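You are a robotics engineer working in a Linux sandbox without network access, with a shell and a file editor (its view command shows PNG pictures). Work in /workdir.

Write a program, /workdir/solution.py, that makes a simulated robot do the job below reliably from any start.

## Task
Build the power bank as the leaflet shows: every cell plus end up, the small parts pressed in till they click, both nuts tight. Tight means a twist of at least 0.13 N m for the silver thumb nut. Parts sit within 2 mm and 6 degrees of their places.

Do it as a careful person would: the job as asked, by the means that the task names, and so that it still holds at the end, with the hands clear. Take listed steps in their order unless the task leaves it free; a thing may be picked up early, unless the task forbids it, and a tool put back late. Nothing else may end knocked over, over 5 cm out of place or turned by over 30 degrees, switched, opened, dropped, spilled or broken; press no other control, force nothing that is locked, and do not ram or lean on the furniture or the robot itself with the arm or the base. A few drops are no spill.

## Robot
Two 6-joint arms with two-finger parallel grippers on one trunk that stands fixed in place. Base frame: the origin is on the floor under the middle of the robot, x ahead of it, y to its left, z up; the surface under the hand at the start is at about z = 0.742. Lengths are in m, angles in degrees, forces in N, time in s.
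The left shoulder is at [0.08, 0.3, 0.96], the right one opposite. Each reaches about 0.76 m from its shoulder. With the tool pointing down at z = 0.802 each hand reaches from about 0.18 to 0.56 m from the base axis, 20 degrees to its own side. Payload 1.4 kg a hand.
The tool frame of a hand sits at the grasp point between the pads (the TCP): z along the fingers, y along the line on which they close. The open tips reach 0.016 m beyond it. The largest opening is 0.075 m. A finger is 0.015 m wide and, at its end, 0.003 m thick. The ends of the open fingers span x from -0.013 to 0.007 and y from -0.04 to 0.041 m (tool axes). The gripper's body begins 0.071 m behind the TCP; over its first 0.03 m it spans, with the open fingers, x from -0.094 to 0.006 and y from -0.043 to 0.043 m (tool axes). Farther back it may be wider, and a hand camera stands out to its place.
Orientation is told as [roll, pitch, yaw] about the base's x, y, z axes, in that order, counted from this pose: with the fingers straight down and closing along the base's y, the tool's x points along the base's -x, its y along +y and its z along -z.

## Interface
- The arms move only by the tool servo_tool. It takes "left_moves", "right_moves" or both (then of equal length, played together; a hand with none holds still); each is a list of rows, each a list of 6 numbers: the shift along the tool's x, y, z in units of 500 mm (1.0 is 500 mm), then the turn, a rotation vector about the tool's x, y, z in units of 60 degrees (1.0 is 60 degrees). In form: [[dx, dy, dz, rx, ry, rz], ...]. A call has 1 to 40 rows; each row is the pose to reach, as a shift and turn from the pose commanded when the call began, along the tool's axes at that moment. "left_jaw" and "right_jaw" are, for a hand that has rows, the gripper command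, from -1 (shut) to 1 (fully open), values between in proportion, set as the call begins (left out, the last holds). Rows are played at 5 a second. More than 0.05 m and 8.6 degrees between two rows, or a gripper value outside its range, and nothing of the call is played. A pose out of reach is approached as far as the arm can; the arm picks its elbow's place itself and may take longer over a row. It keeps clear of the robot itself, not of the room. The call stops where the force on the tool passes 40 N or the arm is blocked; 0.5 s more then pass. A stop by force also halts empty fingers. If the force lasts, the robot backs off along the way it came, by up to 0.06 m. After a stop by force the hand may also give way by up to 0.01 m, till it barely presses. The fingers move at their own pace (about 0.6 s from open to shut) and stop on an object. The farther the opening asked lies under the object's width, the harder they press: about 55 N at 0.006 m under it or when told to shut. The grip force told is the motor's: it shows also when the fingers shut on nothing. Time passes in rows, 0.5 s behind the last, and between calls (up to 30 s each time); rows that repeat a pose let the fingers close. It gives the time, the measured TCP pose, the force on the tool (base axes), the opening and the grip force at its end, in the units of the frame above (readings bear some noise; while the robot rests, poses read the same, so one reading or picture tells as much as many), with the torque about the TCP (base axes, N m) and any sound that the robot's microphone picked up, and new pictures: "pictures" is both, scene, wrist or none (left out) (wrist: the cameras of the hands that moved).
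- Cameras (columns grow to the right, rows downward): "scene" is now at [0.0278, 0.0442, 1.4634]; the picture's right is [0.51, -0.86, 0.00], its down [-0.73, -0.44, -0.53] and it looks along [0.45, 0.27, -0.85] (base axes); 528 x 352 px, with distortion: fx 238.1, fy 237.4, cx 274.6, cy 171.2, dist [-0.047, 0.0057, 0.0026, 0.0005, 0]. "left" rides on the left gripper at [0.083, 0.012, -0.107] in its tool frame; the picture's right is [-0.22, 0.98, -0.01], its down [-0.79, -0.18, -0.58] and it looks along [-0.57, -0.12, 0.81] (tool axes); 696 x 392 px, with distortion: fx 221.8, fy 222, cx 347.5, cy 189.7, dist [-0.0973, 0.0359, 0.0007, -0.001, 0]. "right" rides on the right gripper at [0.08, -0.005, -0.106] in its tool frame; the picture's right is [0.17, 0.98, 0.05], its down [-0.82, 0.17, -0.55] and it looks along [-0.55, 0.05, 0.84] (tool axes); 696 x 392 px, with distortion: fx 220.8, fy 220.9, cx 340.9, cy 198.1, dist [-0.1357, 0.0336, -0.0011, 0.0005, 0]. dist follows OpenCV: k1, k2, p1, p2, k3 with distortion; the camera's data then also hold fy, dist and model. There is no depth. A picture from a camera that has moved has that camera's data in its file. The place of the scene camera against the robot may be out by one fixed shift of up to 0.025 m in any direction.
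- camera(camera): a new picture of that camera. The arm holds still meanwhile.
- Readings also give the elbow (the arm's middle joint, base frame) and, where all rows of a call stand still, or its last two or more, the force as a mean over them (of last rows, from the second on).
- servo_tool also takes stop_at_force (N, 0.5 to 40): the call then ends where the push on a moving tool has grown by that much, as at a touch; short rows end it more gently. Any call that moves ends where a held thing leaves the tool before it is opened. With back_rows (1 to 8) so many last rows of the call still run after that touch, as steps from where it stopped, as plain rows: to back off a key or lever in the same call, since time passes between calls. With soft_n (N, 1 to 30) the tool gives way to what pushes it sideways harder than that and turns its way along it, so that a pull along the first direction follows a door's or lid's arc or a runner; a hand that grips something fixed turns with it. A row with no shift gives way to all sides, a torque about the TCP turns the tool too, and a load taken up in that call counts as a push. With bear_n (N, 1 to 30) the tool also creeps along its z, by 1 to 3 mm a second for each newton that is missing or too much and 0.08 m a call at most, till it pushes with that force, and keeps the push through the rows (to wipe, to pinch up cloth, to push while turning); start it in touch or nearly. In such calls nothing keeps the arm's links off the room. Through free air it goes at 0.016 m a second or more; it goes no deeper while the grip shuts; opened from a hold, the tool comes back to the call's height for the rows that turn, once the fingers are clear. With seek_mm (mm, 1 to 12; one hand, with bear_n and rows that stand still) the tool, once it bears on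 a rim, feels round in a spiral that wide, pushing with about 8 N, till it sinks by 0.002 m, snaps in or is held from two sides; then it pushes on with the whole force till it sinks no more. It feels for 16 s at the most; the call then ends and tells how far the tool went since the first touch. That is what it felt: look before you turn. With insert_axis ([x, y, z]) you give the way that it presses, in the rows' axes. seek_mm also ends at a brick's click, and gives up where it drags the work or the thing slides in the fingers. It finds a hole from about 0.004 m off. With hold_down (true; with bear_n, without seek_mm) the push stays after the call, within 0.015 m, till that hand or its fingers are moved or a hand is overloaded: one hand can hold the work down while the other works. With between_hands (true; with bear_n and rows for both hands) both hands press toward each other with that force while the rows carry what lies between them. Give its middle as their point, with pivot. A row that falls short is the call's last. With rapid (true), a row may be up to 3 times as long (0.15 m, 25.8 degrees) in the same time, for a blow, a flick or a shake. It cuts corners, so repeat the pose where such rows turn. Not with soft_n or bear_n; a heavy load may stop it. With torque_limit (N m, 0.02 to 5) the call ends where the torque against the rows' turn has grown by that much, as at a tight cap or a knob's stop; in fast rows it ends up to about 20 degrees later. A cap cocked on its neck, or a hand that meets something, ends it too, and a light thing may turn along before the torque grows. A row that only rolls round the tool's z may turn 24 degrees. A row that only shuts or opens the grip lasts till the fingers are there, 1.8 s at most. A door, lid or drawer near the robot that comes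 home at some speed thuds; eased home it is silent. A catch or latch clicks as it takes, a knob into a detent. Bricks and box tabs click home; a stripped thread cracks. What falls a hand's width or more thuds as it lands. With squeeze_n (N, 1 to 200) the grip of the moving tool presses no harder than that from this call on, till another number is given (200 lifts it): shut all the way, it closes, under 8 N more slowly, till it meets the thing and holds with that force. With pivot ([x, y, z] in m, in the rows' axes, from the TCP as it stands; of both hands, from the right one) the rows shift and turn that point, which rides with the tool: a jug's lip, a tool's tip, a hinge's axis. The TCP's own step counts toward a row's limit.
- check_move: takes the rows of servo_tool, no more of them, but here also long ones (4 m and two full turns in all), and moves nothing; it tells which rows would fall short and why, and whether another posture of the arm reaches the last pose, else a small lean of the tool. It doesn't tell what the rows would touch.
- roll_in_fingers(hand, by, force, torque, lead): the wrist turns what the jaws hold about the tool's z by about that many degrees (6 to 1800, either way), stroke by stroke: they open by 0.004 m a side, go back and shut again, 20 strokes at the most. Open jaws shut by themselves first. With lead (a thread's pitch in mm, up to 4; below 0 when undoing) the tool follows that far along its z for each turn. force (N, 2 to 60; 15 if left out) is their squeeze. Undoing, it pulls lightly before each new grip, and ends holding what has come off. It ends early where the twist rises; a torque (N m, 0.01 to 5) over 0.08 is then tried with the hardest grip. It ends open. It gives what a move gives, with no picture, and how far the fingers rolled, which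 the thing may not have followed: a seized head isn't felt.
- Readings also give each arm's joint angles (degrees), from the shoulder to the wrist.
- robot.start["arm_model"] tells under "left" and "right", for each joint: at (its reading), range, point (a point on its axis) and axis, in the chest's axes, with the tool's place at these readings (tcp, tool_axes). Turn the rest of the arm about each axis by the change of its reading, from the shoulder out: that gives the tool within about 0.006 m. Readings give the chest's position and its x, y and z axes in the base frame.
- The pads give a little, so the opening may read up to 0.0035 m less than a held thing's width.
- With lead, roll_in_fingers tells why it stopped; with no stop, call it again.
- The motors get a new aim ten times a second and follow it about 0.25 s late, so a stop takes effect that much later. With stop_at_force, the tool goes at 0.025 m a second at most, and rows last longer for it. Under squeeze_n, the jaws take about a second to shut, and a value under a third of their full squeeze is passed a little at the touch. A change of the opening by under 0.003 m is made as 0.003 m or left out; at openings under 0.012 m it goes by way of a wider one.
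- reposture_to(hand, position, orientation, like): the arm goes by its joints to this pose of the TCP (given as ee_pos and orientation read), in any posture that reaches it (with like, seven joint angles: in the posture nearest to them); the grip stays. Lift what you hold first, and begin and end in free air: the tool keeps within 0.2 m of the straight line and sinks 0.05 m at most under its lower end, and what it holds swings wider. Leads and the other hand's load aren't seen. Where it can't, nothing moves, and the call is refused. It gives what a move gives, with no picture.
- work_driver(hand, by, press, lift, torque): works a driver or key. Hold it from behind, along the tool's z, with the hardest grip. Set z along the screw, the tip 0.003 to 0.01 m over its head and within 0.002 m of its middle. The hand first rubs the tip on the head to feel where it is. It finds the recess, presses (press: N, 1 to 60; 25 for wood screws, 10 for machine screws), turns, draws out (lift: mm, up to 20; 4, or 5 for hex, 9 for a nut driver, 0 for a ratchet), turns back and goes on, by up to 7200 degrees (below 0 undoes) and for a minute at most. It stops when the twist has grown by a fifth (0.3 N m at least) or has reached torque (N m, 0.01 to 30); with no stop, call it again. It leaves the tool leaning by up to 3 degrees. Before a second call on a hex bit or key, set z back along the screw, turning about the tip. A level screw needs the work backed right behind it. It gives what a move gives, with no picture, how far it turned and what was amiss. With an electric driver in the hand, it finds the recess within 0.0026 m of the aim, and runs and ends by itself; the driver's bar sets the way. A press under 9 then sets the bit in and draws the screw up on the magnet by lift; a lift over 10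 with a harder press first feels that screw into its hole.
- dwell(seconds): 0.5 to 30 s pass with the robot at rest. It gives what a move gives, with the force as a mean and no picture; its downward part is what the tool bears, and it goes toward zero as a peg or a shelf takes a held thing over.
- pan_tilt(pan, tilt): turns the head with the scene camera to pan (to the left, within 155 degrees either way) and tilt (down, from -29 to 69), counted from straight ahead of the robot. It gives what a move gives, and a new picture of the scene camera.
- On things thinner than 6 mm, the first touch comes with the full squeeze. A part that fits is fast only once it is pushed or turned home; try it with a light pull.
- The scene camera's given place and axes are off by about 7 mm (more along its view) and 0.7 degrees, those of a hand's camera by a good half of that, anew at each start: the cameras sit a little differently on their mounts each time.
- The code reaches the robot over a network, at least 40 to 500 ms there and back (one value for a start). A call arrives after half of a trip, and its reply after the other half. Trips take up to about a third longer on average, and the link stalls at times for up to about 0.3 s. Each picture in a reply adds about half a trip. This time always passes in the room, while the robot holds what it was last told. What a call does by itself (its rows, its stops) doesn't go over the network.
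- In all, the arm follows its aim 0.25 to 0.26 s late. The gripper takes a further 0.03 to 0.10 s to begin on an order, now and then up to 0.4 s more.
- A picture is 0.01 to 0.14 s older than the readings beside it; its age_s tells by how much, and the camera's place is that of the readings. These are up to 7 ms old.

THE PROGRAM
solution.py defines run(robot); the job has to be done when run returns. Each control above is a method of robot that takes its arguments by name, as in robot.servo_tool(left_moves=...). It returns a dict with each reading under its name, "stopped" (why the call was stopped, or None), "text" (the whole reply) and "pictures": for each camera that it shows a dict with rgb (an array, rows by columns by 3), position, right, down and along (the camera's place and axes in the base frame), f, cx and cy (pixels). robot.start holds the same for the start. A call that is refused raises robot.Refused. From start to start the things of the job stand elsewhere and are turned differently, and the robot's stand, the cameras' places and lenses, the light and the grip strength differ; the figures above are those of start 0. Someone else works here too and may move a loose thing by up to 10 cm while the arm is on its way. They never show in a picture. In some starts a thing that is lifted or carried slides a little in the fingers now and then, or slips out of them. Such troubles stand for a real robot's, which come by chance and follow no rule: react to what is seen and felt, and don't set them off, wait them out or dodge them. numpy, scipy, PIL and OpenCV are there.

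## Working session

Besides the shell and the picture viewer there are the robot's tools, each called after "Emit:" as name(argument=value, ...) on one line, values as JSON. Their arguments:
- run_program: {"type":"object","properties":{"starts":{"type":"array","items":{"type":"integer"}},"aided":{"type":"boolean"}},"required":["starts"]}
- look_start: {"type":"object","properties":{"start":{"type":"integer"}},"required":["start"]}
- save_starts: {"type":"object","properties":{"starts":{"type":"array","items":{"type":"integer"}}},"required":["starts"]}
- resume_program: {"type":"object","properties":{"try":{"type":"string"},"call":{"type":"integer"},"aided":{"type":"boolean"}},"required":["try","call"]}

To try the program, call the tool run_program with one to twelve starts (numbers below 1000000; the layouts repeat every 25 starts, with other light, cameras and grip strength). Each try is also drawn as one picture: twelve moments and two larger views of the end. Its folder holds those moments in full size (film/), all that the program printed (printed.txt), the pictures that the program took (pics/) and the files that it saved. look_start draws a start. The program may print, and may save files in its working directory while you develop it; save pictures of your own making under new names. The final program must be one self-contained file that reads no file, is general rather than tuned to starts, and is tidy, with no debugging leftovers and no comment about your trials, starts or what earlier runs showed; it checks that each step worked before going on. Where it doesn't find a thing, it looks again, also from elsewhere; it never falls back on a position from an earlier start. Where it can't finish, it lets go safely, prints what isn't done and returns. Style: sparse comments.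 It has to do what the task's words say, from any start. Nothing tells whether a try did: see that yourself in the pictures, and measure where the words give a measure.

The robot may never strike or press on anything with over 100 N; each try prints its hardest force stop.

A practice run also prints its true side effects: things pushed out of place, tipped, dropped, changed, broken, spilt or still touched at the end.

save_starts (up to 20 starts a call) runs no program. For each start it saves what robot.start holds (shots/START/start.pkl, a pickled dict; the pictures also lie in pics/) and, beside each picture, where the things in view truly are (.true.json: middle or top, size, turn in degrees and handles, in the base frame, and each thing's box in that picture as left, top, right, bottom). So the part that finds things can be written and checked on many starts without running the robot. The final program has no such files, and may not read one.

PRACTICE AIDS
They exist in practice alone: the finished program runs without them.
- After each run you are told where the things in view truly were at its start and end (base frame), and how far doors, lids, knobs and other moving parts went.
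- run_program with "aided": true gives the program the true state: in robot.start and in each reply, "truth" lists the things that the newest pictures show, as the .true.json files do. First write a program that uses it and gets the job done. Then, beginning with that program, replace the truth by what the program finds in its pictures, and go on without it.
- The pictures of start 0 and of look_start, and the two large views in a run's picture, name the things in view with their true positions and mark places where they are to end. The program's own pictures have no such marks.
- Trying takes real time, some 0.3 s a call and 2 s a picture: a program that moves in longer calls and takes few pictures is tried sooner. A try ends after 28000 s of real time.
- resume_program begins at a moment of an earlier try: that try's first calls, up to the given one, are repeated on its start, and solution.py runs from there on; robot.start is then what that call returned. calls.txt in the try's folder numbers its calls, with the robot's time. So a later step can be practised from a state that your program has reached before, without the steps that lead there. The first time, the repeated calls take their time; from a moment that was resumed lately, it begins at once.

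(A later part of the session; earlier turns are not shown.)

```bash
cd /workdir; cat src/60_grasp.py | head -c 29000
```

```text
# ---------------------------------------------------------------- choosing grasps

# Place (x, y), direction and width of each pinch, the heights of the fingertips and of the part there, and a cost.
PINCHES = {
    "pink cell": [(0, 0, 0, 18, 55, 65, 0)],
    "green cell": [(0, 0, 0, 18, 55, 65, 0)],
    "contact plate": [(x, 0, 0, 44, z, 4, abs(x) / 25 + (z == 0)) for x in (0, -20, 20, -40, 40) for z in (-2.5, 0)],
    "charge board": [(x, 0, 0, 36, 0.3, 2.6, abs(x) / 25) for x in (0, -16, 16)],
    "lamp chip": [(0, 0, turn, 18, 2, 5, 0) for turn in (0, 90)],
    "port block": [(0, 0, 0, 30, 6, 15, 0), (0, 0, 90, 16, 6, 15, 0)],
    "sleeve": [(x, 0, 0, 54, 52, 70, abs(x) / 25) for x in (0, -20, 20, -40, 40)],
    "top plate": [(x, 0, 0, 54, 0.5, 6, abs(x) / 25) for x in (0, -20, 20, -40, 40)],
    "nut": [(0, 0, 0, 20, 4.5, 13, 0)],
    "button": [(0, 0, 0, 12.3, 7.5, 14, 0)],
    "dome": [(0, 0, 0, 25.8, 7.5, 13.2, 0)],
}
SYMMETRY = {"lamp chip": 4, "port block": 2, "sleeve": 2}
PAD = MM * np.array([(x, 0, z) for x in np.arange(-9, 6.6, 0.5) for z in np.arange(-5, 14.1, 0.5) if z + abs(x) < 20])
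# A hand that comes with a twist turns the part into line as it shuts.
Grasp = collections.namedtuple("Grasp", "T approach width opening cost")
Plan = collections.namedtuple("Plan", "cost thing arm grasp goal")


def grasps(thing):
    """The poses of a hand that pinches the thing as it lies, in the thing's frame."""
    return grasps_from(thing.shape, (0, 0, 1) if thing.upright else tuple(thing.T[2, :3].round(2)))


@functools.lru_cache(4)
def grasps_from(shape, up):
    found, scale, upright = [], shape.scale, up == (0, 0, 1)
    for x, y, turn, width, tip, top, cost in PINCHES[shape.name]:
        axes = rot(2, np.arange(turn, 360, 15 if shape.round else 180) * DEG)[:, :, 1]
        axes = axes[abs(axes @ up) < 0.14]
        ahead = unit(np.cross(axes, up))
        frames = pose(np.stack([ahead, axes, np.cross(ahead, axes)], -1), scale * np.array([x, y, (tip + top) / 2]))
        depth = (top - tip) / 2 if upright else np.clip(-((shape.edges[:, :3] - frames[:1, :3, 3].sum(0) / scale) @ up).min() - 1.5, 1, 4.5)
        for lean, twist in itertools.product(range(-45, 71, 5), (0, 12, -12, 24, -24, 35, -35) if upright and shape.box[1, :2].max() > 14 else (0,)):
            pad = PAD @ tool_axes(0, lean * DEG).T
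            z = -depth * scale - pad[:, 2].min()
            touching = pad[(pad[:, 2] + z > -(tip + top) / 2 * scale) & (pad[:, 2] + z < depth * scale)]
            T = pose(tool_axes(0, lean * DEG), (-touching[:, 0].mean(), 0, z))
            opening = width * scale / np.cos(twist * DEG) + 16 * MM * abs(np.tan(twist * DEG)) + 14 * MM
            found += [Grasp(*poses, width * scale, min(opening, 0.075), cost + (lean / 50) ** 2 + abs(twist) / 8)
                      for poses in frames[:, None] @ spin(2, [0, twist * DEG]) @ T if opening < 0.084]
    return found


def alike(shape, T):
    """All poses in which the shape looks the same."""
    count = 24 if shape.round else SYMMETRY.get(shape.name, 1)
    return T @ spin(2, np.arange(count) * 2 * np.pi / count)


class Handler(Rig):
    """Picks parts up and steers them to their places."""

    STRADDLE, PITCH, TIGHT = 0.036, 0.75 * MM, 0.22
    setbacks = 0

    def strain(self, arm, tools, lift, thing, slant=0.25):
        """A cost that grows as the tool poses, also when lifted, near the arm's limits; endless where the hand has no room."""
        outer = np.r_[apply(arm.calibration.mount, corners((-0.023, -0.023, -0.03), (0.023, 0.023, 0))),
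                      corners(*PALM[1]), [(-0.044, 0, -0.2), (0.02, 0, -0.12)]]
        costs = np.full(tools.shape[:-2], np.inf)
        fine = (abs(tools[..., 2, 1]) < slant) & ((tools[..., 2, :3] @ outer.T).min(-1) + tools[..., 2, 3] > self.scene.level)
        room = np.minimum(*(arm.room(arm.joints(shift(z=z) @ tools[fine])) for z in (0, lift)))
        fine[fine] = room > 0
        costs[fine] = np.where(self.scene.inside(apply(tools[fine], outer), thing).any(-1), np.inf,
                               3 * np.exp(-room[room > 0] / (7 * DEG)) + 0.6 * abs(tools[fine][:, 2, 1]) / slant ** 2)
        return costs

    def choose_grasp(self, thing, goal, release, hover):
        """The cheapest plan to take the thing to the goal, over which the hand works between two heights."""
        shape, rooms, options = thing.shape, {}, []
        candidates, goals = grasps(thing), alike(shape, goal)
        poses, approaches = (np.array(column) for column in list(zip(*candidates))[:2])

        def crowding(arm, T, gap):
            key = arm, round(gap, 3), T.round(3).tobytes()
            if key not in rooms:
                rooms[key] = self.clearance(arm, arm.joints(T), arm.hand(gap, (None, None)), [thing])
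            return 1.5 * np.exp(-rooms[key] / (4 * MM)) if rooms[key] > -MM else np.inf

        for arm in self.arms:
            picking = self.strain(arm, thing.T @ approaches, (20 if "cell" in shape.name else 5) * MM, thing)
            picking += [grasp.cost for grasp in candidates] + RANDOM.uniform(0, min(self.setbacks, 3), len(poses))
            costs = picking + 1.5 * self.strain(arm, shift(z=release) @ goals[:, None] @ poses, hover - release, thing)
            options += [Plan(costs[i, k], thing, arm, candidates[k], goals[i]) for i, k in np.argwhere(costs < 16)]
        best = Plan(np.inf, thing, None, None, None)
        for cost, _, arm, grasp, T in sorted(options, key=lambda plan: plan.cost):
            if cost > best.cost:
                break
            cost += crowding(arm, thing.T @ grasp.approach, grasp.opening)
            if cost < best.cost:
                cost += crowding(arm, shift(z=release) @ T @ grasp.T, grasp.width + 0.005)
                turned = moved(shift(z=3 * MM) @ thing.T @ grasp.approach @ inv(grasp.T), shape.balls())
                if cost < best.cost and (np.allclose(grasp.T, grasp.approach) or self.scene.clearance(turned, [thing]) > 0):
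                    best = Plan(cost, thing, arm, grasp, T)
        return best

    def ease(self, thing, spots, candidates, costs):
        """For each spot, the least cost of holding the thing there in one of the grasps, whose other costs are given by arm."""
        total = np.full(spots.shape[:-2], np.inf)
        for arm in self.arms:
            level = [self.strain(arm, spots[::-(len(spots) // 5 + 1)] @ grasp.T, 0, thing).min() if cost < 16 else np.inf
                     for grasp, cost in zip(candidates, costs[arm])]
            for k in np.argsort(costs[arm] + level)[:min(12, np.isfinite(level).sum())]:
                total = np.minimum(total, costs[arm][k] + self.strain(arm, spots @ candidates[k].T, 5 * MM, thing))
        return total

    def choose_stopover(self, thing, task=None, lie=np.eye(3)):
        """A plan that sets the thing down where a new grasp can go on with the task; its cost covers both."""
        shape, start, candidates = thing.shape, thing.T, grasps(thing)
        spots = self.scene.free_spots(thing)[:, None] @ spin(2, np.arange(24) * 15 * DEG) @ resting(shape, lie, 0)
        best = Plan(np.inf, thing, None, None, None)
        if not candidates or not len(spots):
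            return best
        _, approaches, _, _, own = (np.array(column) for column in zip(*candidates))
        remoteness = sum(norm(spots[..., :2, 3] - arm.base[:2]) for arm in self.arms)
        costs = self.ease(thing, spots, candidates, {arm: own + self.strain(arm, start @ approaches, 5 * MM, thing) for arm in self.arms})
        costs += 3 * remoteness + RANDOM.uniform(0, 0.5, costs.shape)
        if task:
            goal, release, hover = task
            candidates = candidates[::24 if shape.round else 1]
            poses, _, _, _, own = (np.array(column) for column in zip(*candidates))
            tools = shift(z=release) @ alike(shape, goal)[:, None] @ poses
            going = self.ease(thing, spots, candidates, {arm: own + self.strain(arm, tools, hover - release, thing).min(0) for arm in self.arms})
            costs += np.min([np.roll(going, k, 1) for k in range(0, 24, 24 // len(tools))], axis=0, initial=30)
        for tried in range(25):
            k = np.unravel_index(costs.argmin(), costs.shape)
            if costs[k] == np.inf or (tried > 5 and (best.cost < 30 or best.arm is None)):
                break
            costs += 3 * np.exp(-norm(spots[..., :3, 3] - spots[k][:3, 3]) / 0.05 - norm(spots[..., :3, 0] - spots[k][:3, 0]) * (not shape.round))
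            plan = self.choose_grasp(thing, spots[k], MM, 8 * MM)
            thing.T = spots[k]
            onward = min(self.choose_grasp(thing, *task).cost, 30 + 20 * remoteness[k]) if task and plan.arm else 3 * remoteness[k]
            thing.T = start
            best = min(best, plan._replace(cost=plan.cost + onward), key=lambda plan: plan.cost)
        return best

    def choose_turn(self, thing):
        """A plan that sets the thing down as much nearer to upright as one grasp can turn it."""
        for tilt in (0, 10) if thing.T[2, 2] > -0.5 else (90, 100) if len(thing.shape.lies) > 2 else (60, 70, 80, 90):
            lies = [rot(axis, sign * tilt * DEG) for axis in (0, 1) for sign in (1, -1)][:1 if thing.shape.round or not tilt else 4]
            plan = min((self.choose_stopover(thing, lie=lie) for lie in lies), key=lambda plan: plan.cost)
            if plan.arm:
                break
        return plan

    def settle(self, arm, goal, miss, tries=6):
        """Steers the joints to the goal till the miss, in shares of what is allowed, is small enough."""
        aim, T = arm.aim_for(goal), arm.tool_at(goal)
        way = arm.trail(arm.line(T))
        self.make_room(arm, [goal])
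        for k in range(tries):
            self.follow(arm, way + arm.shiver(aim))
            self.look(arm)
            trace("   miss", (arm.tool - T)[:3, 3] / MM, round(miss(), 1), round(arm.view.support))
            if miss() < 1 + 0.2 * k:
                break
            aim, way = aim + (arm.joints(T) - arm.q) / min(1.2 + 0.6 * k, 2.5), []

    def confirm(self, arm, thing):
        """Makes sure that the thing still lies where it was seen."""
        views, before = [self.look(arm)], thing.T
        fit([thing.doubt(3, 0.5, 0.5, 3)], views, self.scene.things)
        rating = likeness(thing, views, self.scene.things)(thing.T[None], 0)[0]
        if rating < 0.4:
            rival = Thing(thing.shape, before).doubt(5, 0.5, 0.5, 6)
            others = [other for other in self.scene.things if other is not thing]
            better = search(rival, views, others, 400)
            if better > 1.15 * rating:
                fit([rival], views, others)
                thing.T, rating = rival.T, better
        trace("  seen", (thing.T - before)[:3, 3] / MM, round(rating, 2), round(thing.agreement, 2), round(arm.view.support))
        if rating < 0.22:
            self.lose(thing, "is no longer where it was")
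        if norm(thing.T[:3, 3] - before[:3, 3]) > 7 * MM:
            raise Trouble(f"the {thing} has moved")

    def pick(self, plan):
        _, thing, arm, grasp, _ = plan
        above = self.rise(arm, arm.joints(thing.T @ grasp.approach), arm.hand(grasp.opening), [thing])
        self.travel(arm, above[min(3, len(above) - 1)], grasp.opening)
        self.confirm(arm, thing)
        T = thing.T @ grasp.approach
        allowed = MM * np.array([1.5, 1.5, 1.5 if T[2, 3] > self.scene.level + 0.05 and thing.radius > 0.03 else 0.6])
        self.settle(arm, arm.joints(T), lambda: (abs(arm.tool - T)[:3, 3] / allowed).max())
        self.confirm(arm, thing)
        self.follow(arm, [arm.aim] * 9, gap=0, squeeze_n=6)
        self.follow(arm, [arm.aim] * 2, gap=0, squeeze_n=30)
        trace("  gap", arm.gap / MM, round(grasp.width / MM, 1))
        if not -4 * MM < arm.gap - grasp.width < 2 * MM:
            self.follow(arm, [arm.aim] * 4, gap=max(grasp.opening, arm.gap + 8 * MM))
            self.back_off(arm, thing)
            self.lose(thing, "was not caught well")
        grip = inv(self.look(arm).tool) @ thing.T @ grasp.approach @ inv(grasp.T)
        arm.held, arm.grip, arm.width = thing, shift(y=(inv(grasp.T) - grip)[1, 3]) @ grip, arm.gap
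        self.gauge(arm, slip=(0.5, 0.5))

    def gauge(self, arm, base=None, slip=(1.5, 2.0)):
        """Finds the held part, and with both cameras the base that it goes on, in new pictures."""
        views, held, trials = [self.look(a) for a in (self.arms if base else [arm])], arm.held, []
        R, p = inv(arm.grip)[:3, :3], inv(arm.grip)[:3, 3]
        for slide, swing in slip, (4, 8):
            lever = np.block([[R, skew(p) @ R], [0 * R, R]]) * np.r_[MM * np.array([slide, 0.6, slide]), DEG * np.array([0.7, swing, 0.7])]
            held.T, held.cov = arm.tool @ arm.grip, lever @ lever.T
            trials.append((search(held, views, self.scene.things) * 0.85 ** len(trials), held.T, held.cov))
            if trials[0][0] > 0.45:
                break
        held.rating, held.T, held.cov = max(trials, key=lambda trial: trial[0])
        before = base and base.T
        fit([held] + ([base.doubt(0.7, 0.1, 0.01, 0.7)] if base else []), views, self.scene.things, loose_views=True)
        if base:
            self.scene.move_stack(base, before)
        trace("   gauge", offset(arm.grip, inv(arm.view.tool) @ held.T) / np.repeat([MM, DEG], 3), [round(100 * t[0]) for t in trials], round(held.agreement, 2), base and (offset(before, base.T)[[0, 1, 5]] / [MM, MM, DEG], round(float(base.agreement), 2)))
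        arm.residual = inv(arm.calibration.stand @ forward(arm.base, arm.q)) @ arm.view.tool
        arm.grip = inv(arm.tool) @ held.T

    def trim(self, arm, miss, tolerance):
        """Steers by the wrist alone, which moves finest, till the miss is within the tolerance."""
        for k in range(5):
            now = miss(arm.q)
            trace("    trim", now / MM, round(arm.view.support))
            if abs(now).max() < tolerance * (1 + 0.15 * k):
                break
            J = np.array([(miss(arm.q + step) - now) * 1000 for step in np.diag(WRIST_ONLY) / 1000]).T
            step = np.linalg.solve(J.T @ J + 1e-4 * np.eye(6), -J.T @ now) * (0.7 if k else 0.95)
            self.follow(arm, arm.shiver(arm.aim + np.clip(step, -1.5 * DEG, 1.5 * DEG), WRIST_ONLY))
            self.look(arm)

    def enter(self, arm, seat, entry, play, hover=3.5 * MM):
        """Lines the held part up over its seat, whose mouth is at the height entry, and tells whether it went in."""
        held = arm.held
        keys = held.shape.bounds() * [not held.shape.round, 0, 0]

        def aside(T):
            return (apply(T, keys) - apply(seat.at(), keys))[:, :2].ravel()

        def landing(q):
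            return arm.swung(q, (seat.at(entry) - arm.tool_at(q) @ arm.grip)[2, 3])

        def miss(q):
            return aside(arm.tool_at(landing(q)) @ arm.grip)

        def inside():
            self.look(arm)
            depth = seat.at(entry)[2, 3] - apply(held.T, keys)[:, 2].max()
            trace("   depth", offset(seat.at(entry), held.T) / np.repeat([MM, DEG], 3), arm.force)
            if entry < 2.5 * MM:
                return depth > -MM and abs(aside(held.T)).max() < play + 0.5 * MM
            return depth > min(0.6 * entry, 2 * MM) and abs(aside(held.T)).max() < play + 1.5 * MM

        self.gauge(arm, seat.base)
        if not self.can_hold(arm, seat.at(seat.release), -2.5 * MM):
            return False
        self.settle(arm, arm.swung(arm.joints(seat.at(entry) @ inv(arm.grip)), hover),
                    lambda: max(abs(miss(arm.q)).max(), abs(held.T[2, 3] - seat.at(entry + hover)[2, 3])) / (2.5 * MM))
        self.trim(arm, miss, max(0.6 * play, 0.5 * MM))
        down, touch = arm.swung(arm.q, -MM) - arm.q, arm.aim + landing(arm.q) - arm.q
        self.follow(arm, np.linspace(arm.aim, touch + 4 * down + arm.DRAG * SHOULDER_ONLY, 8))
        if inside():
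            return True
        if entry > 2.5 * MM:
            self.follow(arm, arm.stir(touch, 2.2, 36) + np.linspace(-2, 4.5, 36)[:, None] * down)
        return inside()

    def sink(self, arm, seat, height):
        drop = arm.held.T[2, 3] - seat.at(height)[2, 3]
        if drop > 0.5 * MM:
            way = arm.trail(arm.line(shift(z=-drop - MM) @ arm.tool, 1.2 * MM))
            self.follow(arm, [aim + (-1) ** k * 1.5 * arm.STICTION * WRIST_ONLY for k, aim in enumerate(way)] + way[-1:])

    def can_hold(self, arm, goal, room=0.0):
        q = arm.joints(goal @ inv(arm.grip))
        return arm.room(q) > -2 * DEG and self.clearance(arm, q, arm.hand(load=(None, None))) > room

    def set_aside(self, arm):
        """Sets the held thing down on a free spot nearby, upright if the grip allows it."""
        thing = arm.held
        places = self.scene.free_spots(thing)[:, None] @ spin(2, np.arange(24) * 15 * DEG)
        for lie in np.eye(3), (arm.tool @ arm.grip)[:3, :3]:
            spots = (places @ resting(thing.shape, lie, 0)).reshape(-1, 4, 4)
            costs = self.strain(arm, spots @ inv(arm.grip), 0.01, thing) + 4 * norm(spots[:, :3, 3] - thing.middle) - 200 * spots[:, 2, 3]
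            for k in np.argsort(costs)[:min(300, np.isfinite(costs).sum())]:
                if self.can_hold(arm, shift(z=4 * MM) @ spots[k]):
                    return self.set_down(arm, spots[k])
        raise Trouble(f"there is no room to set the {thing} down")

    def set_down(self, arm, goal):
        self.travel(arm, arm.joints(shift(z=8 * MM) @ goal @ inv(arm.grip)))
        self.follow(arm, arm.shiver(arm.aim_for(arm.joints(shift(z=8 * MM) @ goal @ inv(arm.grip)))))
        self.gauge(arm)
        self.follow(arm, arm.trail(arm.line(shift(z=goal[2, 3] - arm.held.T[2, 3] - 2 * MM) @ arm.tool, 1.5 * MM)))
        self.gauge(arm)
        thing = arm.held
        thing.T = pose(rot(2, heading(thing.T @ inv(goal))) @ goal[:3, :3], (*thing.T[:2, 3], goal[2, 3]))
        self.let_go(arm)

    def let_go(self, arm):
        thing, width = arm.held, arm.gap
        gaps = [min(width + extra, 0.075) for extra in (0.014, 0.01, 0.006)]
        gap = next((g for g in gaps if self.clearance(arm, arm.q, arm.hand(g, (None, None))) > MM), gaps[-1])
        arm.held = None
        self.follow(arm, [arm.aim] * 4, gap=gap)
        self.back_off(arm, thing)

    def back_off(self, arm, thing):
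        self.follow(arm, arm.trail(self.rise(arm, arm.q, arm.hand(), [thing])[1:4]))

    def choose_touch(self, thing, spots, force, roll=0):
        """The cost, the arm and the tool poses with which the lowest tip of the shut fingers follows the spots."""
        grid = np.array(list(itertools.product(range(0, 360, 10), range(-20, 71, 5), range(-roll, roll + 1, 22))))
        R = tool_axes(grid[:, 0] * DEG, grid[:, 1] * DEG) @ rot(2, grid[:, 2] * DEG)
        tips = np.clip(-R[:, 2] / (5 * DEG), -1, 1) * [5.5 * MM, 2.5 * MM, 0] + FINGER[0, 0] * UP
        tools = pose(R[:, None], spots - np.swapaxes(R @ tips[..., None], 1, 2))
        costs = np.array([self.strain(arm, tools, 0.01, thing, 1).max(1) + 2 * norm(arm.tool[:3, 3] - spots[0]) for arm in self.arms])
        costs += (grid[:, 1] / 35) ** 2 + abs(grid[:, 2]) / 200
        for i, k in list(zip(*np.unravel_index(np.argsort(costs, None), costs.shape)))[:min(500, np.isfinite(costs).sum())]:
            arm = self.arms[i]
            if all(arm.room(q + arm.yielding(q, spot, -force * UP)) > 0 and self.clearance(arm, q, arm.hand(0), [thing]) > 1.5 * MM
                   and self.clearance(arm, arm.swung(q, -3 * MM * bool(roll)), arm.hand(0), [thing]) > 0
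                   for q, spot in zip(arm.joints(tools[k]), spots)):
                return costs[i, k], arm, tools[k]
        return np.inf, None, None

    def touch_down(self, arm, T, height=7 * MM):
        self.travel(arm, arm.swung(arm.joints(T), height + 5 * MM), 0)
        self.look(arm)
        above = arm.tool_at(arm.swung(arm.joints(T), height))
        self.settle(arm, arm.joints(above), lambda: norm((arm.tool - above)[:2, 3]) / (1.2 * MM))
        touch = arm.aim + arm.swung(arm.q, T[2, 3] - arm.tool[2, 3]) - arm.q + arm.DRAG * SHOULDER_ONLY
        self.follow(arm, np.linspace(arm.aim, touch, 6))

    def press(self, thing, top):
        """Pushes the thing down with shut fingers, and tells whether it clicked."""
        spot = apply(thing.T, top)
        _, arm, tools = self.choose_touch(thing, spot[None], 35)
        if arm is None:
            raise Trouble(f"no hand can press the {thing}")
        self.touch_down(arm, tools[0])
        clicked = self.push(arm, spot)
        self.back_off(arm, thing)
        return clicked

    def pulls(self, thing):
        """Ways to draw a small thing nearer under a fingertip: a cost, its poses and the fingertip's spots."""
        for way, length in itertools.product(compass(16), np.arange(0.02, 0.13, 0.01)):
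            poses = pose(p=np.linspace(0, length, 6)[:, None] * way) @ thing.T
            ends = [min(norm((T[:3, 3] - arm.base)[:2]) for arm in self.arms) for T in poses[[0, -1]]]
            if ends[1] < min(ends[0] - 0.015, 0.668):
                bare = sample(self.scene.bare, (poses[:, :2, 3] - self.scene.AREA[0]) / Mosaic.PITCH) > 0.7 * thing.radius
                top = (*thing.middle[:2], apply(thing.T, corners(*thing.shape.bounds()))[:, 2].max())
                yield 40 * length * (3 - 2 * bare.mean()), poses, apply(poses @ inv(thing.T), [top - 3 * MM * way])[:, 0]

    @staticmethod
    def swings(thing):
        """Ways to turn a long thing by a push at one end."""
        x, y, _ = thing.shape.bounds()[1]
        for angle, end in itertools.product(DEG * np.array([25, -25, 45, -45, 65, -65, 85, -85]), (1, -1)):
            poses = thing.T @ spin(2, np.linspace(-10 * DEG * np.sign(angle), angle, 6))
            spot = end * (x - 8 * MM), -end * np.sign(angle) * (y + 2 * MM), max(-2 * MM, thing.shape.bounds()[1, 2] / 2 - 0.015)
            yield 3 * abs(angle), poses[1:], apply(poses, [spot])[:, 0]

    def coax(self, thing):
        """Shifts a thing that no hand can pinch with a fingertip, and tells whether there was a way."""
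        small, start, others, best = thing.radius < 0.025, thing.T, [thing, *self.scene.risers], (np.inf,)
        for cost, poses, spots in sorted(self.pulls(thing) if small else self.swings(thing), key=lambda way: way[0])[:40]:
            rooms = [self.scene.clearance(moved(T, thing.shape.balls()), others[:1 if small else None], False) for T in (start, *poses)]
            if cost + 8 < best[0] and min(rooms) > min(rooms[0] - MM, 2 * MM):
                thing.T = poses[-1]
                cost += min(self.choose_grasp(thing, thing.T, MM, MM).cost, 30) / 2
                thing.T = start
                touching, arm, tools = self.choose_touch(thing, spots, 4, 110)
                if arm and not small and tools[0, :3, 2] @ unit(spots[1] - spots[0]) < -0.3:
                    continue
                best = min(best, (cost + touching, arm, tools, poses[-1]), key=lambda option: option[0])
        if best[0] == np.inf:
            return False
        _, arm, tools, end = best
        trace("coax", thing, arm.side, round(best[0], 1), offset(start, end) / np.repeat([MM, DEG], 3), arm.joints(tools[0]) / DEG, round(np.arccos(-tools[0, 2, 2]) / DEG))
        self.touch_down(arm, tools[0], 7 * MM if small else 14 * MM)
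        way = arm.joints(np.concatenate([np.linspace(a, b, 4, endpoint=False) for a, b in zip(tools, tools[1:])] + [tools[-1:]]))
        weight = [arm.yielding(q, thing.middle, -2.5 * small * UP) for q in way]
        self.follow(arm, [arm.aim_for(way[0]) + weight[0]] * 2 if small else arm.shiver(arm.aim_for(way[0])))
        self.follow(arm, np.add(arm.trail(way), weight))
        thing.T = end
        self.follow(arm, arm.trail([arm.swung(arm.q, z * MM) for z in (5, 12, 20)]))
        return True

    def push(self, arm, spot, forces=(8, 15, 21, 27, 33), **options):
        """Pushes down at the spot, harder and harder, and tells whether something clicked."""
        q, arm.heard, extra = arm.q, "", np.zeros(3)
        for force in forces:
            stopped = arm.play(np.linspace(arm.aim, arm.aim_for(q) + arm.yielding(q, spot, extra - force * UP), 6), **options)
            extra += [0.3, 0.3, 0.7] * np.clip(arm.force - force * UP, -4, 4)
            trace("   press", force, arm.force, arm.heard)
            if arm.clicked or stopped:
                break
        self.follow(arm, np.linspace(arm.aim, arm.aim_for(q), 8))
        return arm.clicked

    def start_nut(self, arm, seat, entry):
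        """Sets the held nut on its stud, and tries with a light pull whether the thread has taken it."""
        self.enter(arm, seat, entry, 0.4 * MM, 7 * MM)
        q = arm.q
        pull = arm.swung(q, seat.at(entry + 4.5 * MM)[2, 3] - arm.held.T[2, 3])
        self.follow(arm, arm.shiver(arm.aim_for(pull), SHOULDER_ONLY, 1.6))
        self.look(arm)
        if arm.held.T[2, 3] > seat.at(entry + MM)[2, 3]:
            return False
        self.follow(arm, arm.shiver(arm.aim_for(q), size=1.5))
        return True

    def choose_stroke(self, nut):
        """The arm, and its grasps on the nut one after another, for the longest clockwise stroke."""
        options = []
        for arm, grasp in itertools.product(self.arms, grasps(nut)[::24]):
            if grasp.T[0, 2] > np.sin(12 * DEG):
                outward = np.arctan2(*apply(inv(nut.T), arm.base)[1::-1]) + np.pi
                poses = spin(2, outward - np.arange(-112, 113, 7) * DEG) @ grasp.T
                good = [arm.room(q) > 3 * DEG and self.clearance(arm, q, arm.hand(0.036), [nut]) > 3 * MM
                        for q in arm.joints(nut.T @ poses)]
                runs = [list(run) for fine, run in itertools.groupby(range(len(poses)), good.__getitem__) if fine]
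                options += [(len(run) - 3 * grasp.T[0, 2], arm, poses[run]) for run in runs if len(run) > 3]
        if not options:
            raise Trouble("no hand can turn the nut")
        return max(options, key=lambda option: option[0])[1:]

    def straddle(self, arm, nut, grasp):
        T = nut.T @ grasp
        if norm(offset(arm.tool, T) / np.repeat([6 * MM, 20 * DEG], 3)) > 1:
            self.travel(arm, arm.swung(arm.joints(T), 0.018), self.STRADDLE)
            self.look(arm)
        self.settle(arm, arm.joints(T), lambda: norm((arm.tool - T)[:3, 3]) / (1.5 * MM))

    def stroke(self, arm, tools):
        """Turns with a grip so light that it slips on a snug nut, and swings back open."""
        way = arm.joints(tools)
        slid_off = arm.play([arm.aim] * 7 + arm.trail(way), gap=0, squeeze_n=8)
        back = way[:norm(way - arm.q).argmin() + 1][::-1]
        trace("  stroke", round(arm.gap / MM, 1), (arm.tool - tools[-1])[:3, 3] / MM)
        self.follow(arm, [arm.aim] * 4 + arm.trail([*back, back[-1]]), gap=self.STRADDLE)
        return not slid_off

    def twist_home(self, arm, nut, grasp):
        """Turns the nut in small steps with a hard grip, and tells whether it came tight."""
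        def twist(count):
            for _ in range(count):
                turns.append(arm.joints(about(nut.middle, rot(2, -2.5 * DEG * len(turns))) @ start))
                self.follow(arm, [aim + turns[-1] - turns[0]] * 3)
                yield (arm.torque + np.cross(arm.tool[:3, 3] - nut.middle, arm.force))[2]

        self.straddle(arm, nut, grasp)
        start, aim, turns, twists = arm.tool, arm.aim, [arm.q], [0, 0]
        friction = np.mean(list(twist(4))[1:])
        self.follow(arm, [arm.aim] * 7, gap=0, squeeze_n=50)
        for reading in twist(16):
            twists.append(reading - friction)
            if np.mean(twists[-3:]) > self.TIGHT or twists[-1] > 1.8 * self.TIGHT:
                break
        trace("  twist", round(friction, 2), np.round(np.array(twists) * 100))
        self.follow(arm, [arm.aim_for(arm.q)] * 2)
        self.follow(arm, [arm.aim] * 4, gap=self.STRADDLE)
        return np.mean(twists[-3:]) > 0.8 * self.TIGHT

    def screw(self, nut, seat, height):
        """Spins the nut down from the given height over its seat and tightens it."""
        nut.T = seat.at()
        arm, poses = self.choose_stroke(nut)
        self.make_room(arm, arm.joints(nut.T @ poses))
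        advance, middle = self.PITCH * 7 * (len(poses) - 1) / 360, max(len(poses) // 2 - 4, 0)
        for _ in range(8):
            gripped = False
            for k in range(int(max(height, 0.7 * MM) / advance) + 1):
                nut.T = seat.at(max(height - (k + 1) * advance, 0))
                if not gripped or k % 5 == 0:
                    self.straddle(arm, nut, poses[0])
                gripped = self.stroke(arm, nut.T @ poses)
            self.follow(arm, arm.trail(arm.joints(nut.T @ poses[:middle + 1])))
            if self.twist_home(arm, nut, poses[middle]):
                self.back_off(arm, nut)
                return
            height = 0
        raise Trouble("the nut does not come tig
```

```bash
cd /workdir; cat src/60_grasp.py | tail -c +29001; cat src/40_arm.py src/50_rig.py
```

```text
ht")


# ---------------------------------------------------------------- moving an arm

SHOULDER_ONLY, WRIST_ONLY = np.eye(6)[1], np.arange(6) > 2


class Arm:
    """An arm driven joint by joint. Its angles are true ones, unless they are called readings."""

    STICTION = DEG * np.array([0.4, 1.0, -0.9, 0.65, 0.6, 0.55])
    DRAG = DEG * np.array([0.25, 0.9, 0.5, 0.5, 0.45, 0.38])
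    STIFFNESS = np.array([75, 70, 70, 15, 10, 10])

    def __init__(self, robot, side):
        self.robot, self.side, self.outward = robot, side, 1 if side == "left" else -1
        self.base = np.array([0.06, 0.3 * self.outward, 0.96])
        self.read(robot.start)
        self.command, self.aim = self.read_pose, self.reading
        self.calibration = Calibration(self.base, inv(self.read_pose) @ camera_pose(robot.start["pictures"][side]))
        self.lens = Lens(robot.start["pictures"][side])
        self.bias, self.residual = DEG * np.array([0, -0.25, 0, 0, 0, 0]), np.eye(4)
        self.held, self.grip, self.width, self.heard, self.view = None, None, 0.0, "", None
        self.rest = inverse(self.base, pose(tool_axes(self.outward * 55 * DEG, 10 * DEG), (0.2, 0.5 * self.outward, 1)))

    def read(self, reply):
        angles, s = DEG * np.array(reply[self.side + "_joint angles"]), -self.outward
        self.reading = (angles[[0, 1, 3, 4, 5, 6]] - [0, 0, 0, 0, np.pi / 2, 0]) * [s, 1, 1, 1, s, s]
        R = Rotation.from_euler("xyz", reply[self.side + "_orientation"], degrees=True).as_matrix()
        self.read_pose = pose(R * [-1, 1, -1], reply[self.side + "_ee_pos"])
        self.gap = reply[self.side + "_finger_gap"]
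        self.force, self.torque = np.array(reply[self.side + "_force"]), np.array(reply[self.side + "_ft_torque"])

    @property
    def clicked(self):
        return "snap" in self.heard or "click" in self.heard

    @property
    def q(self):
        return self.reading + self.calibration.error(self.reading)

    @property
    def tool(self):
        return self.tool_at(self.q)

    def tool_at(self, q):
        return self.calibration.stand @ forward(self.base, q) @ self.residual

    def joints(self, T):
        return inverse(self.base, inv(self.calibration.stand) @ T @ inv(self.residual))

    def room(self, q):
        return np.minimum(joint_room(q), joint_room(q - self.calibration.values[:6]))

    def aim_for(self, q):
        return q - self.calibration.error(q - self.calibration.values[:6]) + self.bias

    def line(self, T, step=6 * MM):
        """Joint angles along a straight way of the tool."""
        move = offset(self.tool, T)
        count = int(max(norm(move[:3]), 0.15 * norm(move[3:])) / step) + 1
        return self.joints(self.tool @ nudges(np.linspace(0 * move, move, count + 1)[1:]))

    def swung(self, q, height):
        """The joints after the shoulder alone has raised the tool."""
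        return q + SHOULDER_ONLY * height / jacobian(self.base, q)[2, 1]

    def yielding(self, q, point, force):
        """How far the aims must lie beyond the joints to exert the force at the point."""
        return force @ jacobian(self.base, q, point)[:3] / self.STIFFNESS

    def hand(self, gap=None, load=None):
        """Balls that cover the hand, its camera and a load, in the tool's frame."""
        shape, grip = load or (self.held and self.held.shape, self.grip)
        parts = [gripper_balls(round(self.gap if gap is None else gap, 3)), moved(self.calibration.mount, CAMERA_BALLS)]
        return np.concatenate(parts + ([moved(grip, shape.balls())] if shape else []))

    def balls(self, q, hand):
        T, joints, _ = chain(self.base, q)
        links = [np.c_[np.linspace(joints[k], joints[k + 1], 6), [radius] * 6] for k, radius in ((1, 0.06), (2, 0.06), (3, 0.05))]
        return moved(self.calibration.stand, np.concatenate(links + [moved(T @ self.residual, hand)]))

    def play(self, aims, gap=None, **options):
        """Sends the motors through the given aims; returns why that was cut short, if it was."""
        steps, self.view = [(self.aim, self.command)], None
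        for aim in aims:
            start, move = steps[-1][0], offset(steps[-1][1], forward(self.base, aim))
            count = int(max(norm(move[:3]) / 0.028, norm(move[3:]) / (8 * DEG), abs(aim - start)[:5].max() / (4 * DEG))) + 1
            steps += [(a, forward(self.base, a)) for a in np.linspace(start, aim, count + 1)[1:]]
        if gap is not None:
            options[self.side + "_jaw"] = float(np.clip(gap / 0.0375 - 1, -1, 1))
        for k in range(1, len(steps), 40):
            rows = [(offset(self.command, T) / np.repeat([0.5, 60 * DEG], 3)).tolist() for _, T in steps[k:k + 40]]
            reply = self.robot.servo_tool(**{self.side + "_moves": rows}, **options)
            self.aim, self.command = steps[k:k + 40][-1]
            self.read(reply)
            self.heard += str(reply.get("heard") or "")
            if reply["stopped"] or "out of reach" in reply["text"]:
                trace("STOP", reply["stopped"], reply["text"].partition("out of reach")[2][:150])
                self.let_up(reply)
                return reply["stopped"] or f"the {self.side} arm fell short"
        return None

    def let_up(self, reply):
        """Commands the pose that is read, so that the command is known again."""
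        self.aim, self.command = self.reading, self.read_pose
        with contextlib.suppress(self.robot.Refused):
            self.read(self.robot.reposture_to(hand=self.side, position=reply[self.side + "_ee_pos"],
                                              orientation=reply[self.side + "_orientation"],
                                              like=reply[self.side + "_joint angles"]))

    def trail(self, path):
        """Aims that lead the joints along the path in spite of their friction."""
        path = np.array([self.q, *path])
        leads = self.DRAG * np.tanh((path[1:] - path[np.maximum(np.arange(len(path) - 1) - 4, 0)]) / (0.3 * DEG))
        return [self.aim_for(q) + lead for q, lead in zip(path[1:], leads)]

    def shiver(self, aim, joints=1.0, size=2.2, count=14):
        """A fading shiver, which leaves sticky joints at their aim."""
        return [aim + k * self.STICTION * joints for k in np.linspace(size, 0.6, count) * (-1) ** np.arange(count)] + [aim]

    def stir(self, aim, size, count=24):
        """A trembling of all joints about the aim, by which a part finds its way in."""
        swell = size * np.sin(np.linspace(0.5, np.pi, count)) ** 0.5
        phases = np.arange(count)[:, None] * [1.3, 3.1, 2.6, 1.9, 1.5, 2.2] + RANDOM.uniform(0, 7, 6)
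        return aim + swell[:, None] * np.sin(phases) * self.STICTION * [0.7, 1, 0.7, 1, 1, 1]

    def picture(self):
        picture = self.robot.camera(camera=self.side)["pictures"][self.side]
        return View(picture, self.calibration, self.reading, self.gap)


# ---------------------------------------------------------------- two arms in the room

class Rig:
    """Moves both arms clear of things and of each other, and looks with their cameras."""

    CRUISE, CHEST_EDGE = 0.135, (0.145, 0.965)
    # Bearing from the work, distance from the shoulder, lean, turn and height of the first looks.
    SURVEY = [(55, 0.30, 5, 0, 0.93), (45, 0.46, 30, -20, 0.96), (22, 0.50, 25, -60, 0.92), (10, 0.42, -10, -95, 0.92),
              (20, 0.33, 0, 0, 0.98), (0, 0.36, 10, 50, 0.92), (-8, 0.46, 15, 85, 0.92), (-20, 0.45, 25, 35, 0.96),
              (0, 0.52, 40, 10, 0.925), (8, 0.40, 25, -10, 0.92)]

    def __init__(self, robot):
        self.robot, self.arms, self.scene = robot, [Arm(robot, side) for side in ("left", "right")], None
        self.last_seen, self.unsure = None, []

    def other(self, arm):
        return self.arms[arm is self.arms[0]]

    def work_centre(self):
        """Roughly the middle of the work, which lies to the left of the large blue mat."""
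        view = View(self.robot.camera(camera="scene")["pictures"]["scene"])
        tone = (view.rgb + 4.0) / np.median(view.rgb[100:250, 150:380] + 4.0, axis=(0, 1))
        v, u = np.nonzero((tone[..., 2] > 1.6 * tone[..., 0]) & (tone[..., 2] > 0.5))
        blue, ahead = view.on_level(np.c_[u, v], TABLE_GUESS), 0.52 * unit(view.T[:3, 2] * [1, 1, 0])
        blue = blue[norm((blue - ahead)[:, :2]) < 0.45]
        if len(blue) < 300:
            return ahead
        mat = np.median(blue, axis=0)
        return mat + 0.2 * rot(2, 0.6 * np.arctan2(mat[1], mat[0]))[:, 1]

    def survey(self, centre, take):
        """Views from high over the whole work, which both arms take in turn from their rests."""
        views = []
        for arm in self.arms:
            s, towards = arm.outward, np.arctan2(*(centre - arm.base)[1::-1])
            for aside, distance, lean, turn, z in self.SURVEY:
                bearing = s * min(s * towards + aside * DEG, 40 * DEG)
                place = (*(arm.base + distance * rot(2, bearing)[:, 0])[:2], z)
                aim = arm.aim_for(arm.joints(pose(tool_axes(bearing + s * turn * DEG, lean * DEG), place)))
                arm.play([aim] * 3, gap=0.02)
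                views.append(take(arm))
            arm.play([arm.aim_for(arm.rest)])
        return views

    def clearance(self, arm, q, hand, skip=()):
        balls = arm.balls(q, hand)
        from_chest = (norm(np.maximum(balls[6:, [0, 2]] - self.CHEST_EDGE, 0)) - balls[6:, 3]).min()
        return min(from_chest, self.scene.clearance(balls, (*skip, *(a.held for a in self.arms))))

    def apart(self, arm, hand):
        """A function that tells how far the arm would be from the other one."""
        other = self.other(arm)
        theirs = other.balls(other.q, other.hand())
        large = theirs[theirs[:, 3] > 0.02]
        tree = cKDTree(theirs[:, :3])

        def distance(q):
            mine = arm.balls(q, hand)
            mine = np.r_[mine[::4], mine[mine[:, 3] > 0.02]]
            to_large = (norm(mine[:, None, :3] - large[:, :3]) - large[:, 3]).min(1)
            return (np.minimum(to_large, tree.query(mine[:, :3], distance_upper_bound=0.12)[0] - 8 * MM) - mine[:, 3]).min()

        return distance

    def rise(self, arm, q, hand, skip=()):
        """A way up to the cruising height, as straight as reach and room allow."""
        path, wanted = [q], min(self.clearance(arm, q, hand, skip), 0.012)
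        choices = sorted(itertools.product((1, 0.5), (0, 0.3, 0.7, 1.2, -0.5), (0, 0.6, -0.6), (0, 2, 4, -3)),
                         key=lambda c: 1 - c[0] + abs(c[1]) + 2 * abs(c[2]) + abs(c[3]) / 3)
        while len(path) < 25:
            T = arm.tool_at(path[-1])
            if (moved(T, hand) @ [0, 0, 1, -1]).min() > self.scene.level + self.CRUISE:
                break
            inward, step, best = unit((arm.base - T[:3, 3]) * [1, 1, 0]), min(4 + 2 * len(path), 20) * MM, (-9, None)
            side = np.cross(UP, inward)
            for up, back, aside, lean in choices:
                turn = about(T[:3, 3], cv2.Rodrigues(side * lean * step)[0])
                q = arm.joints(shift(*step * (up * UP + back * inward + aside * side)) @ turn @ T)
                if arm.room(q) >= min(arm.room(path[-1]), 2 * DEG):
                    best = max(best, (self.clearance(arm, q, hand, skip), q), key=lambda item: item[0])
                    if best[0] > wanted - 0.5 * MM:
                        break
            if best[1] is None:
                best = wanted, path[-1] - 2 * step * SHOULDER_ONLY
            wanted = min(max(wanted, best[0] - 4 * MM), 0.012)
            path.append(best[1])
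        return path

    def route(self, arm, goal, hand, skip):
        """A free way for the arm, as the part that leaves the work and the rest, or None."""
        def between(a, b):
            return list(np.linspace(a, b, int(abs(b - a).max() / (2.4 * DEG)) + 2)[1:])

        def free(q):
            return (apart(q) > distance and (moved(arm.tool_at(q), hand) @ [0, 0, 1, -1]).min() > self.scene.level + 0.05
                    and self.clearance(arm, q, hand) > 0.02)

        apart = self.apart(arm, hand)
        distance = min(0.045, apart(arm.q) - 2 * MM)
        up, down = (list(itertools.takewhile(lambda q: apart(q) > distance, self.rise(arm, q, balls, skip)))
                    for q, balls in ((arm.q, arm.hand()), (goal, hand)))
        if not down or not up:
            return None
        ends = [(q, down[:k][::-1]) for k, q in enumerate(down) if free(q)]
        tucked = [q + share * (arm.rest - q) * [0, 1, 1, 1, 1, 0] for q in (up[-1], down[-1]) for share in (0.2, 0.5, 1)]
        around = [q + RANDOM.normal(0, size * DEG, 6) for q in (up[-1], down[-1]) for size in np.linspace(4, 25, 15)]
        nodes = (ends or [(down[-1], down[:-1][::-1])]) + [(q, None) for q in tucked + around if arm.room(q) > 0 and free(q)]
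        starts = [k for k, q in enumerate(up) if free(q)] or [len(up) - 1]
        queue, reached, order = [], set(), itertools.count()

        def expand(cost, first, path):
            for k, (q, tail) in enumerate(nodes):
                total = cost + norm(q - (first + path)[-1])
                heapq.heappush(queue, (total + norm(q - goal), next(order), total, k, first, path))

        for k in starts:
            expand(norm(up[k] - up[0]), up[:k + 1], [])
        while queue:
            _, _, cost, k, first, path = heapq.heappop(queue)
            steps = between((first + path)[-1], nodes[k][0])
            if k not in reached and all(map(free, steps[:-1])):
                if nodes[k][1] is not None:
                    return first[1:], path + steps + nodes[k][1]
                reached.add(k)
                expand(cost, first, path + steps)
        return None

    def travel(self, arm, goal, gap=None, skip=()):
        hand, other = arm.hand(gap), self.other(arm)
        way = self.route(arm, goal, hand, skip)
        if way is None and goal is not arm.rest:
            for mover in (other,) if self.route(other, other.rest, other.hand(), ()) else (arm, other):
                self.park(mover)
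            way = self.route(arm, goal, hand, skip)
        if way is None:
            raise Trouble(f"the {arm.side} arm finds no free way")
        up, onward = way
        if up and gap is not None:
            self.follow(arm, arm.trail(up))
            up = []
        aims = arm.trail(up + onward)
        self.follow(arm, aims + aims[-1:], gap=gap)

    def follow(self, arm, aims, **options):
        self.other(arm).view = None
        stopped = arm.play(aims, **options)
        if arm.held and arm.gap < 0.6 * arm.width:
            thing, arm.held = arm.held, None
            thing.T = arm.tool @ arm.grip
            self.lose(thing, "slipped out of the fingers")
        if stopped:
            raise Trouble(stopped)

    def lose(self, thing, how):
        self.scene.things.remove(thing)
        self.last_seen = thing.middle
        raise Trouble(f"the {thing} {how}")

    def make_room(self, arm, path):
        if min(map(self.apart(arm, arm.hand()), path)) < 0.04:
            self.park(self.other(arm))

    def park(self, arm):
        self.travel(arm, arm.rest)

    def look(self, arm):
        """A placed view from where the arm stands; it also tells where the hand truly is."""
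        if arm.view is None:
            view = arm.view = arm.picture()
            view.mask_hand(2)
            self.scene.landmarks.place(view)
            view.cov = view.cov + np.diag(np.repeat([0.05 * MM, 0.02 * DEG], 3) ** 2)
            arm.residual = inv(arm.calibration.stand @ forward(arm.base, arm.q)) @ view.tool
        if arm.held:
            arm.held.T = arm.tool @ arm.grip
        arm.view.hands = self.hand_planes(self.other(arm))
        return arm.view

    @staticmethod
    def hand_planes(arm):
        camera = apply(arm.calibration.mount, corners((-0.024, -0.024, -0.04), (0.024, 0.07, 0))[[0, 2, 4, 6, 1, 3, 5, 7]])
        return hull_planes(apply(arm.tool, np.r_[hand_hulls(arm.gap), [camera]])) + [0, 0, 0, 0.5 * MM]

    def watch(self, arm, points, eyes=(), slopes=(25, 60), near=0.13, skip=()):
        """Brings the arm's camera to where it sees the points well, across the sight of the given eyes."""
        middle, lens, hand = points.mean(0), arm.lens, arm.hand()
        own = hull_planes(hand_hulls(arm.gap)) + [0, 0, 0, 8 * MM]
        solids = np.concatenate([self.hand_planes(self.other(arm))] + [
            thing.shape.planes(thing.T) - [0, 0, 0, MM] for thing in self.scene.things
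            if thing not in skip and norm(thing.middle - middle) < 0.15 + thing.radius])
        lean, turn, roll, distance, u, v = RANDOM.uniform((-15, -180, -25, near, 0.15, 0.12), (55, 180, 25, 0.4, 0.85, 0.85), (12000, 6)).T
        R = tool_axes(turn * DEG, lean * DEG, roll * DEG)
        sights = apply(arm.calibration.mount, unit(lens.rays(np.c_[u, v] * lens.size)) * distance[:, None])
        tools = np.r_[[arm.tool], pose(R, middle - (R @ sights[..., None])[..., 0])]
        q, cameras = arm.joints(tools), tools @ arm.calibration.mount
        ways = cameras[:, :3, 3] - middle
        slope = np.arcsin(unit(ways)[:, 2]) / DEG
        worth = (arm.room(q) > 5 * DEG) * np.exp(-abs(slope - np.clip(slope, *slopes)) / 15) / np.maximum(norm(ways), near)
        for eye in eyes:
            worth *= norm(np.cross(unit(ways), unit(eye - middle)))
        worth *= (tools[:, 2, 3] > self.scene.level + 0.075) * np.where(np.arange(len(q)), 1, 1.3)
        best, apart = (0.0, None), self.apart(arm, hand)
        for k in np.argsort(-worth)[:400]:
            if worth[k] <= best[0]:
                break
            uv, eye = lens.project(apply(inv(cameras[k]), points)), cameras[k, :3, 3]
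            seen = (abs(uv / lens.size - 0.5) < 0.45).all(1) & ~hidden(eye, points, solids)
            seen &= ~hidden(arm.calibration.mount[:3, 3], apply(inv(tools[k]), points), own)
            if (worth[k] * seen.mean() > best[0] and self.clearance(arm, q[k], hand) > 0.025 - 0.01 * (k == 0)
                    and apart(q[k]) > 0.07 - 0.02 * (k == 0)):
                best = worth[k] * seen.mean(), k
        if best[1] is None:
            return False
        if best[1]:
            self.travel(arm, q[best[1]])
        return True
```

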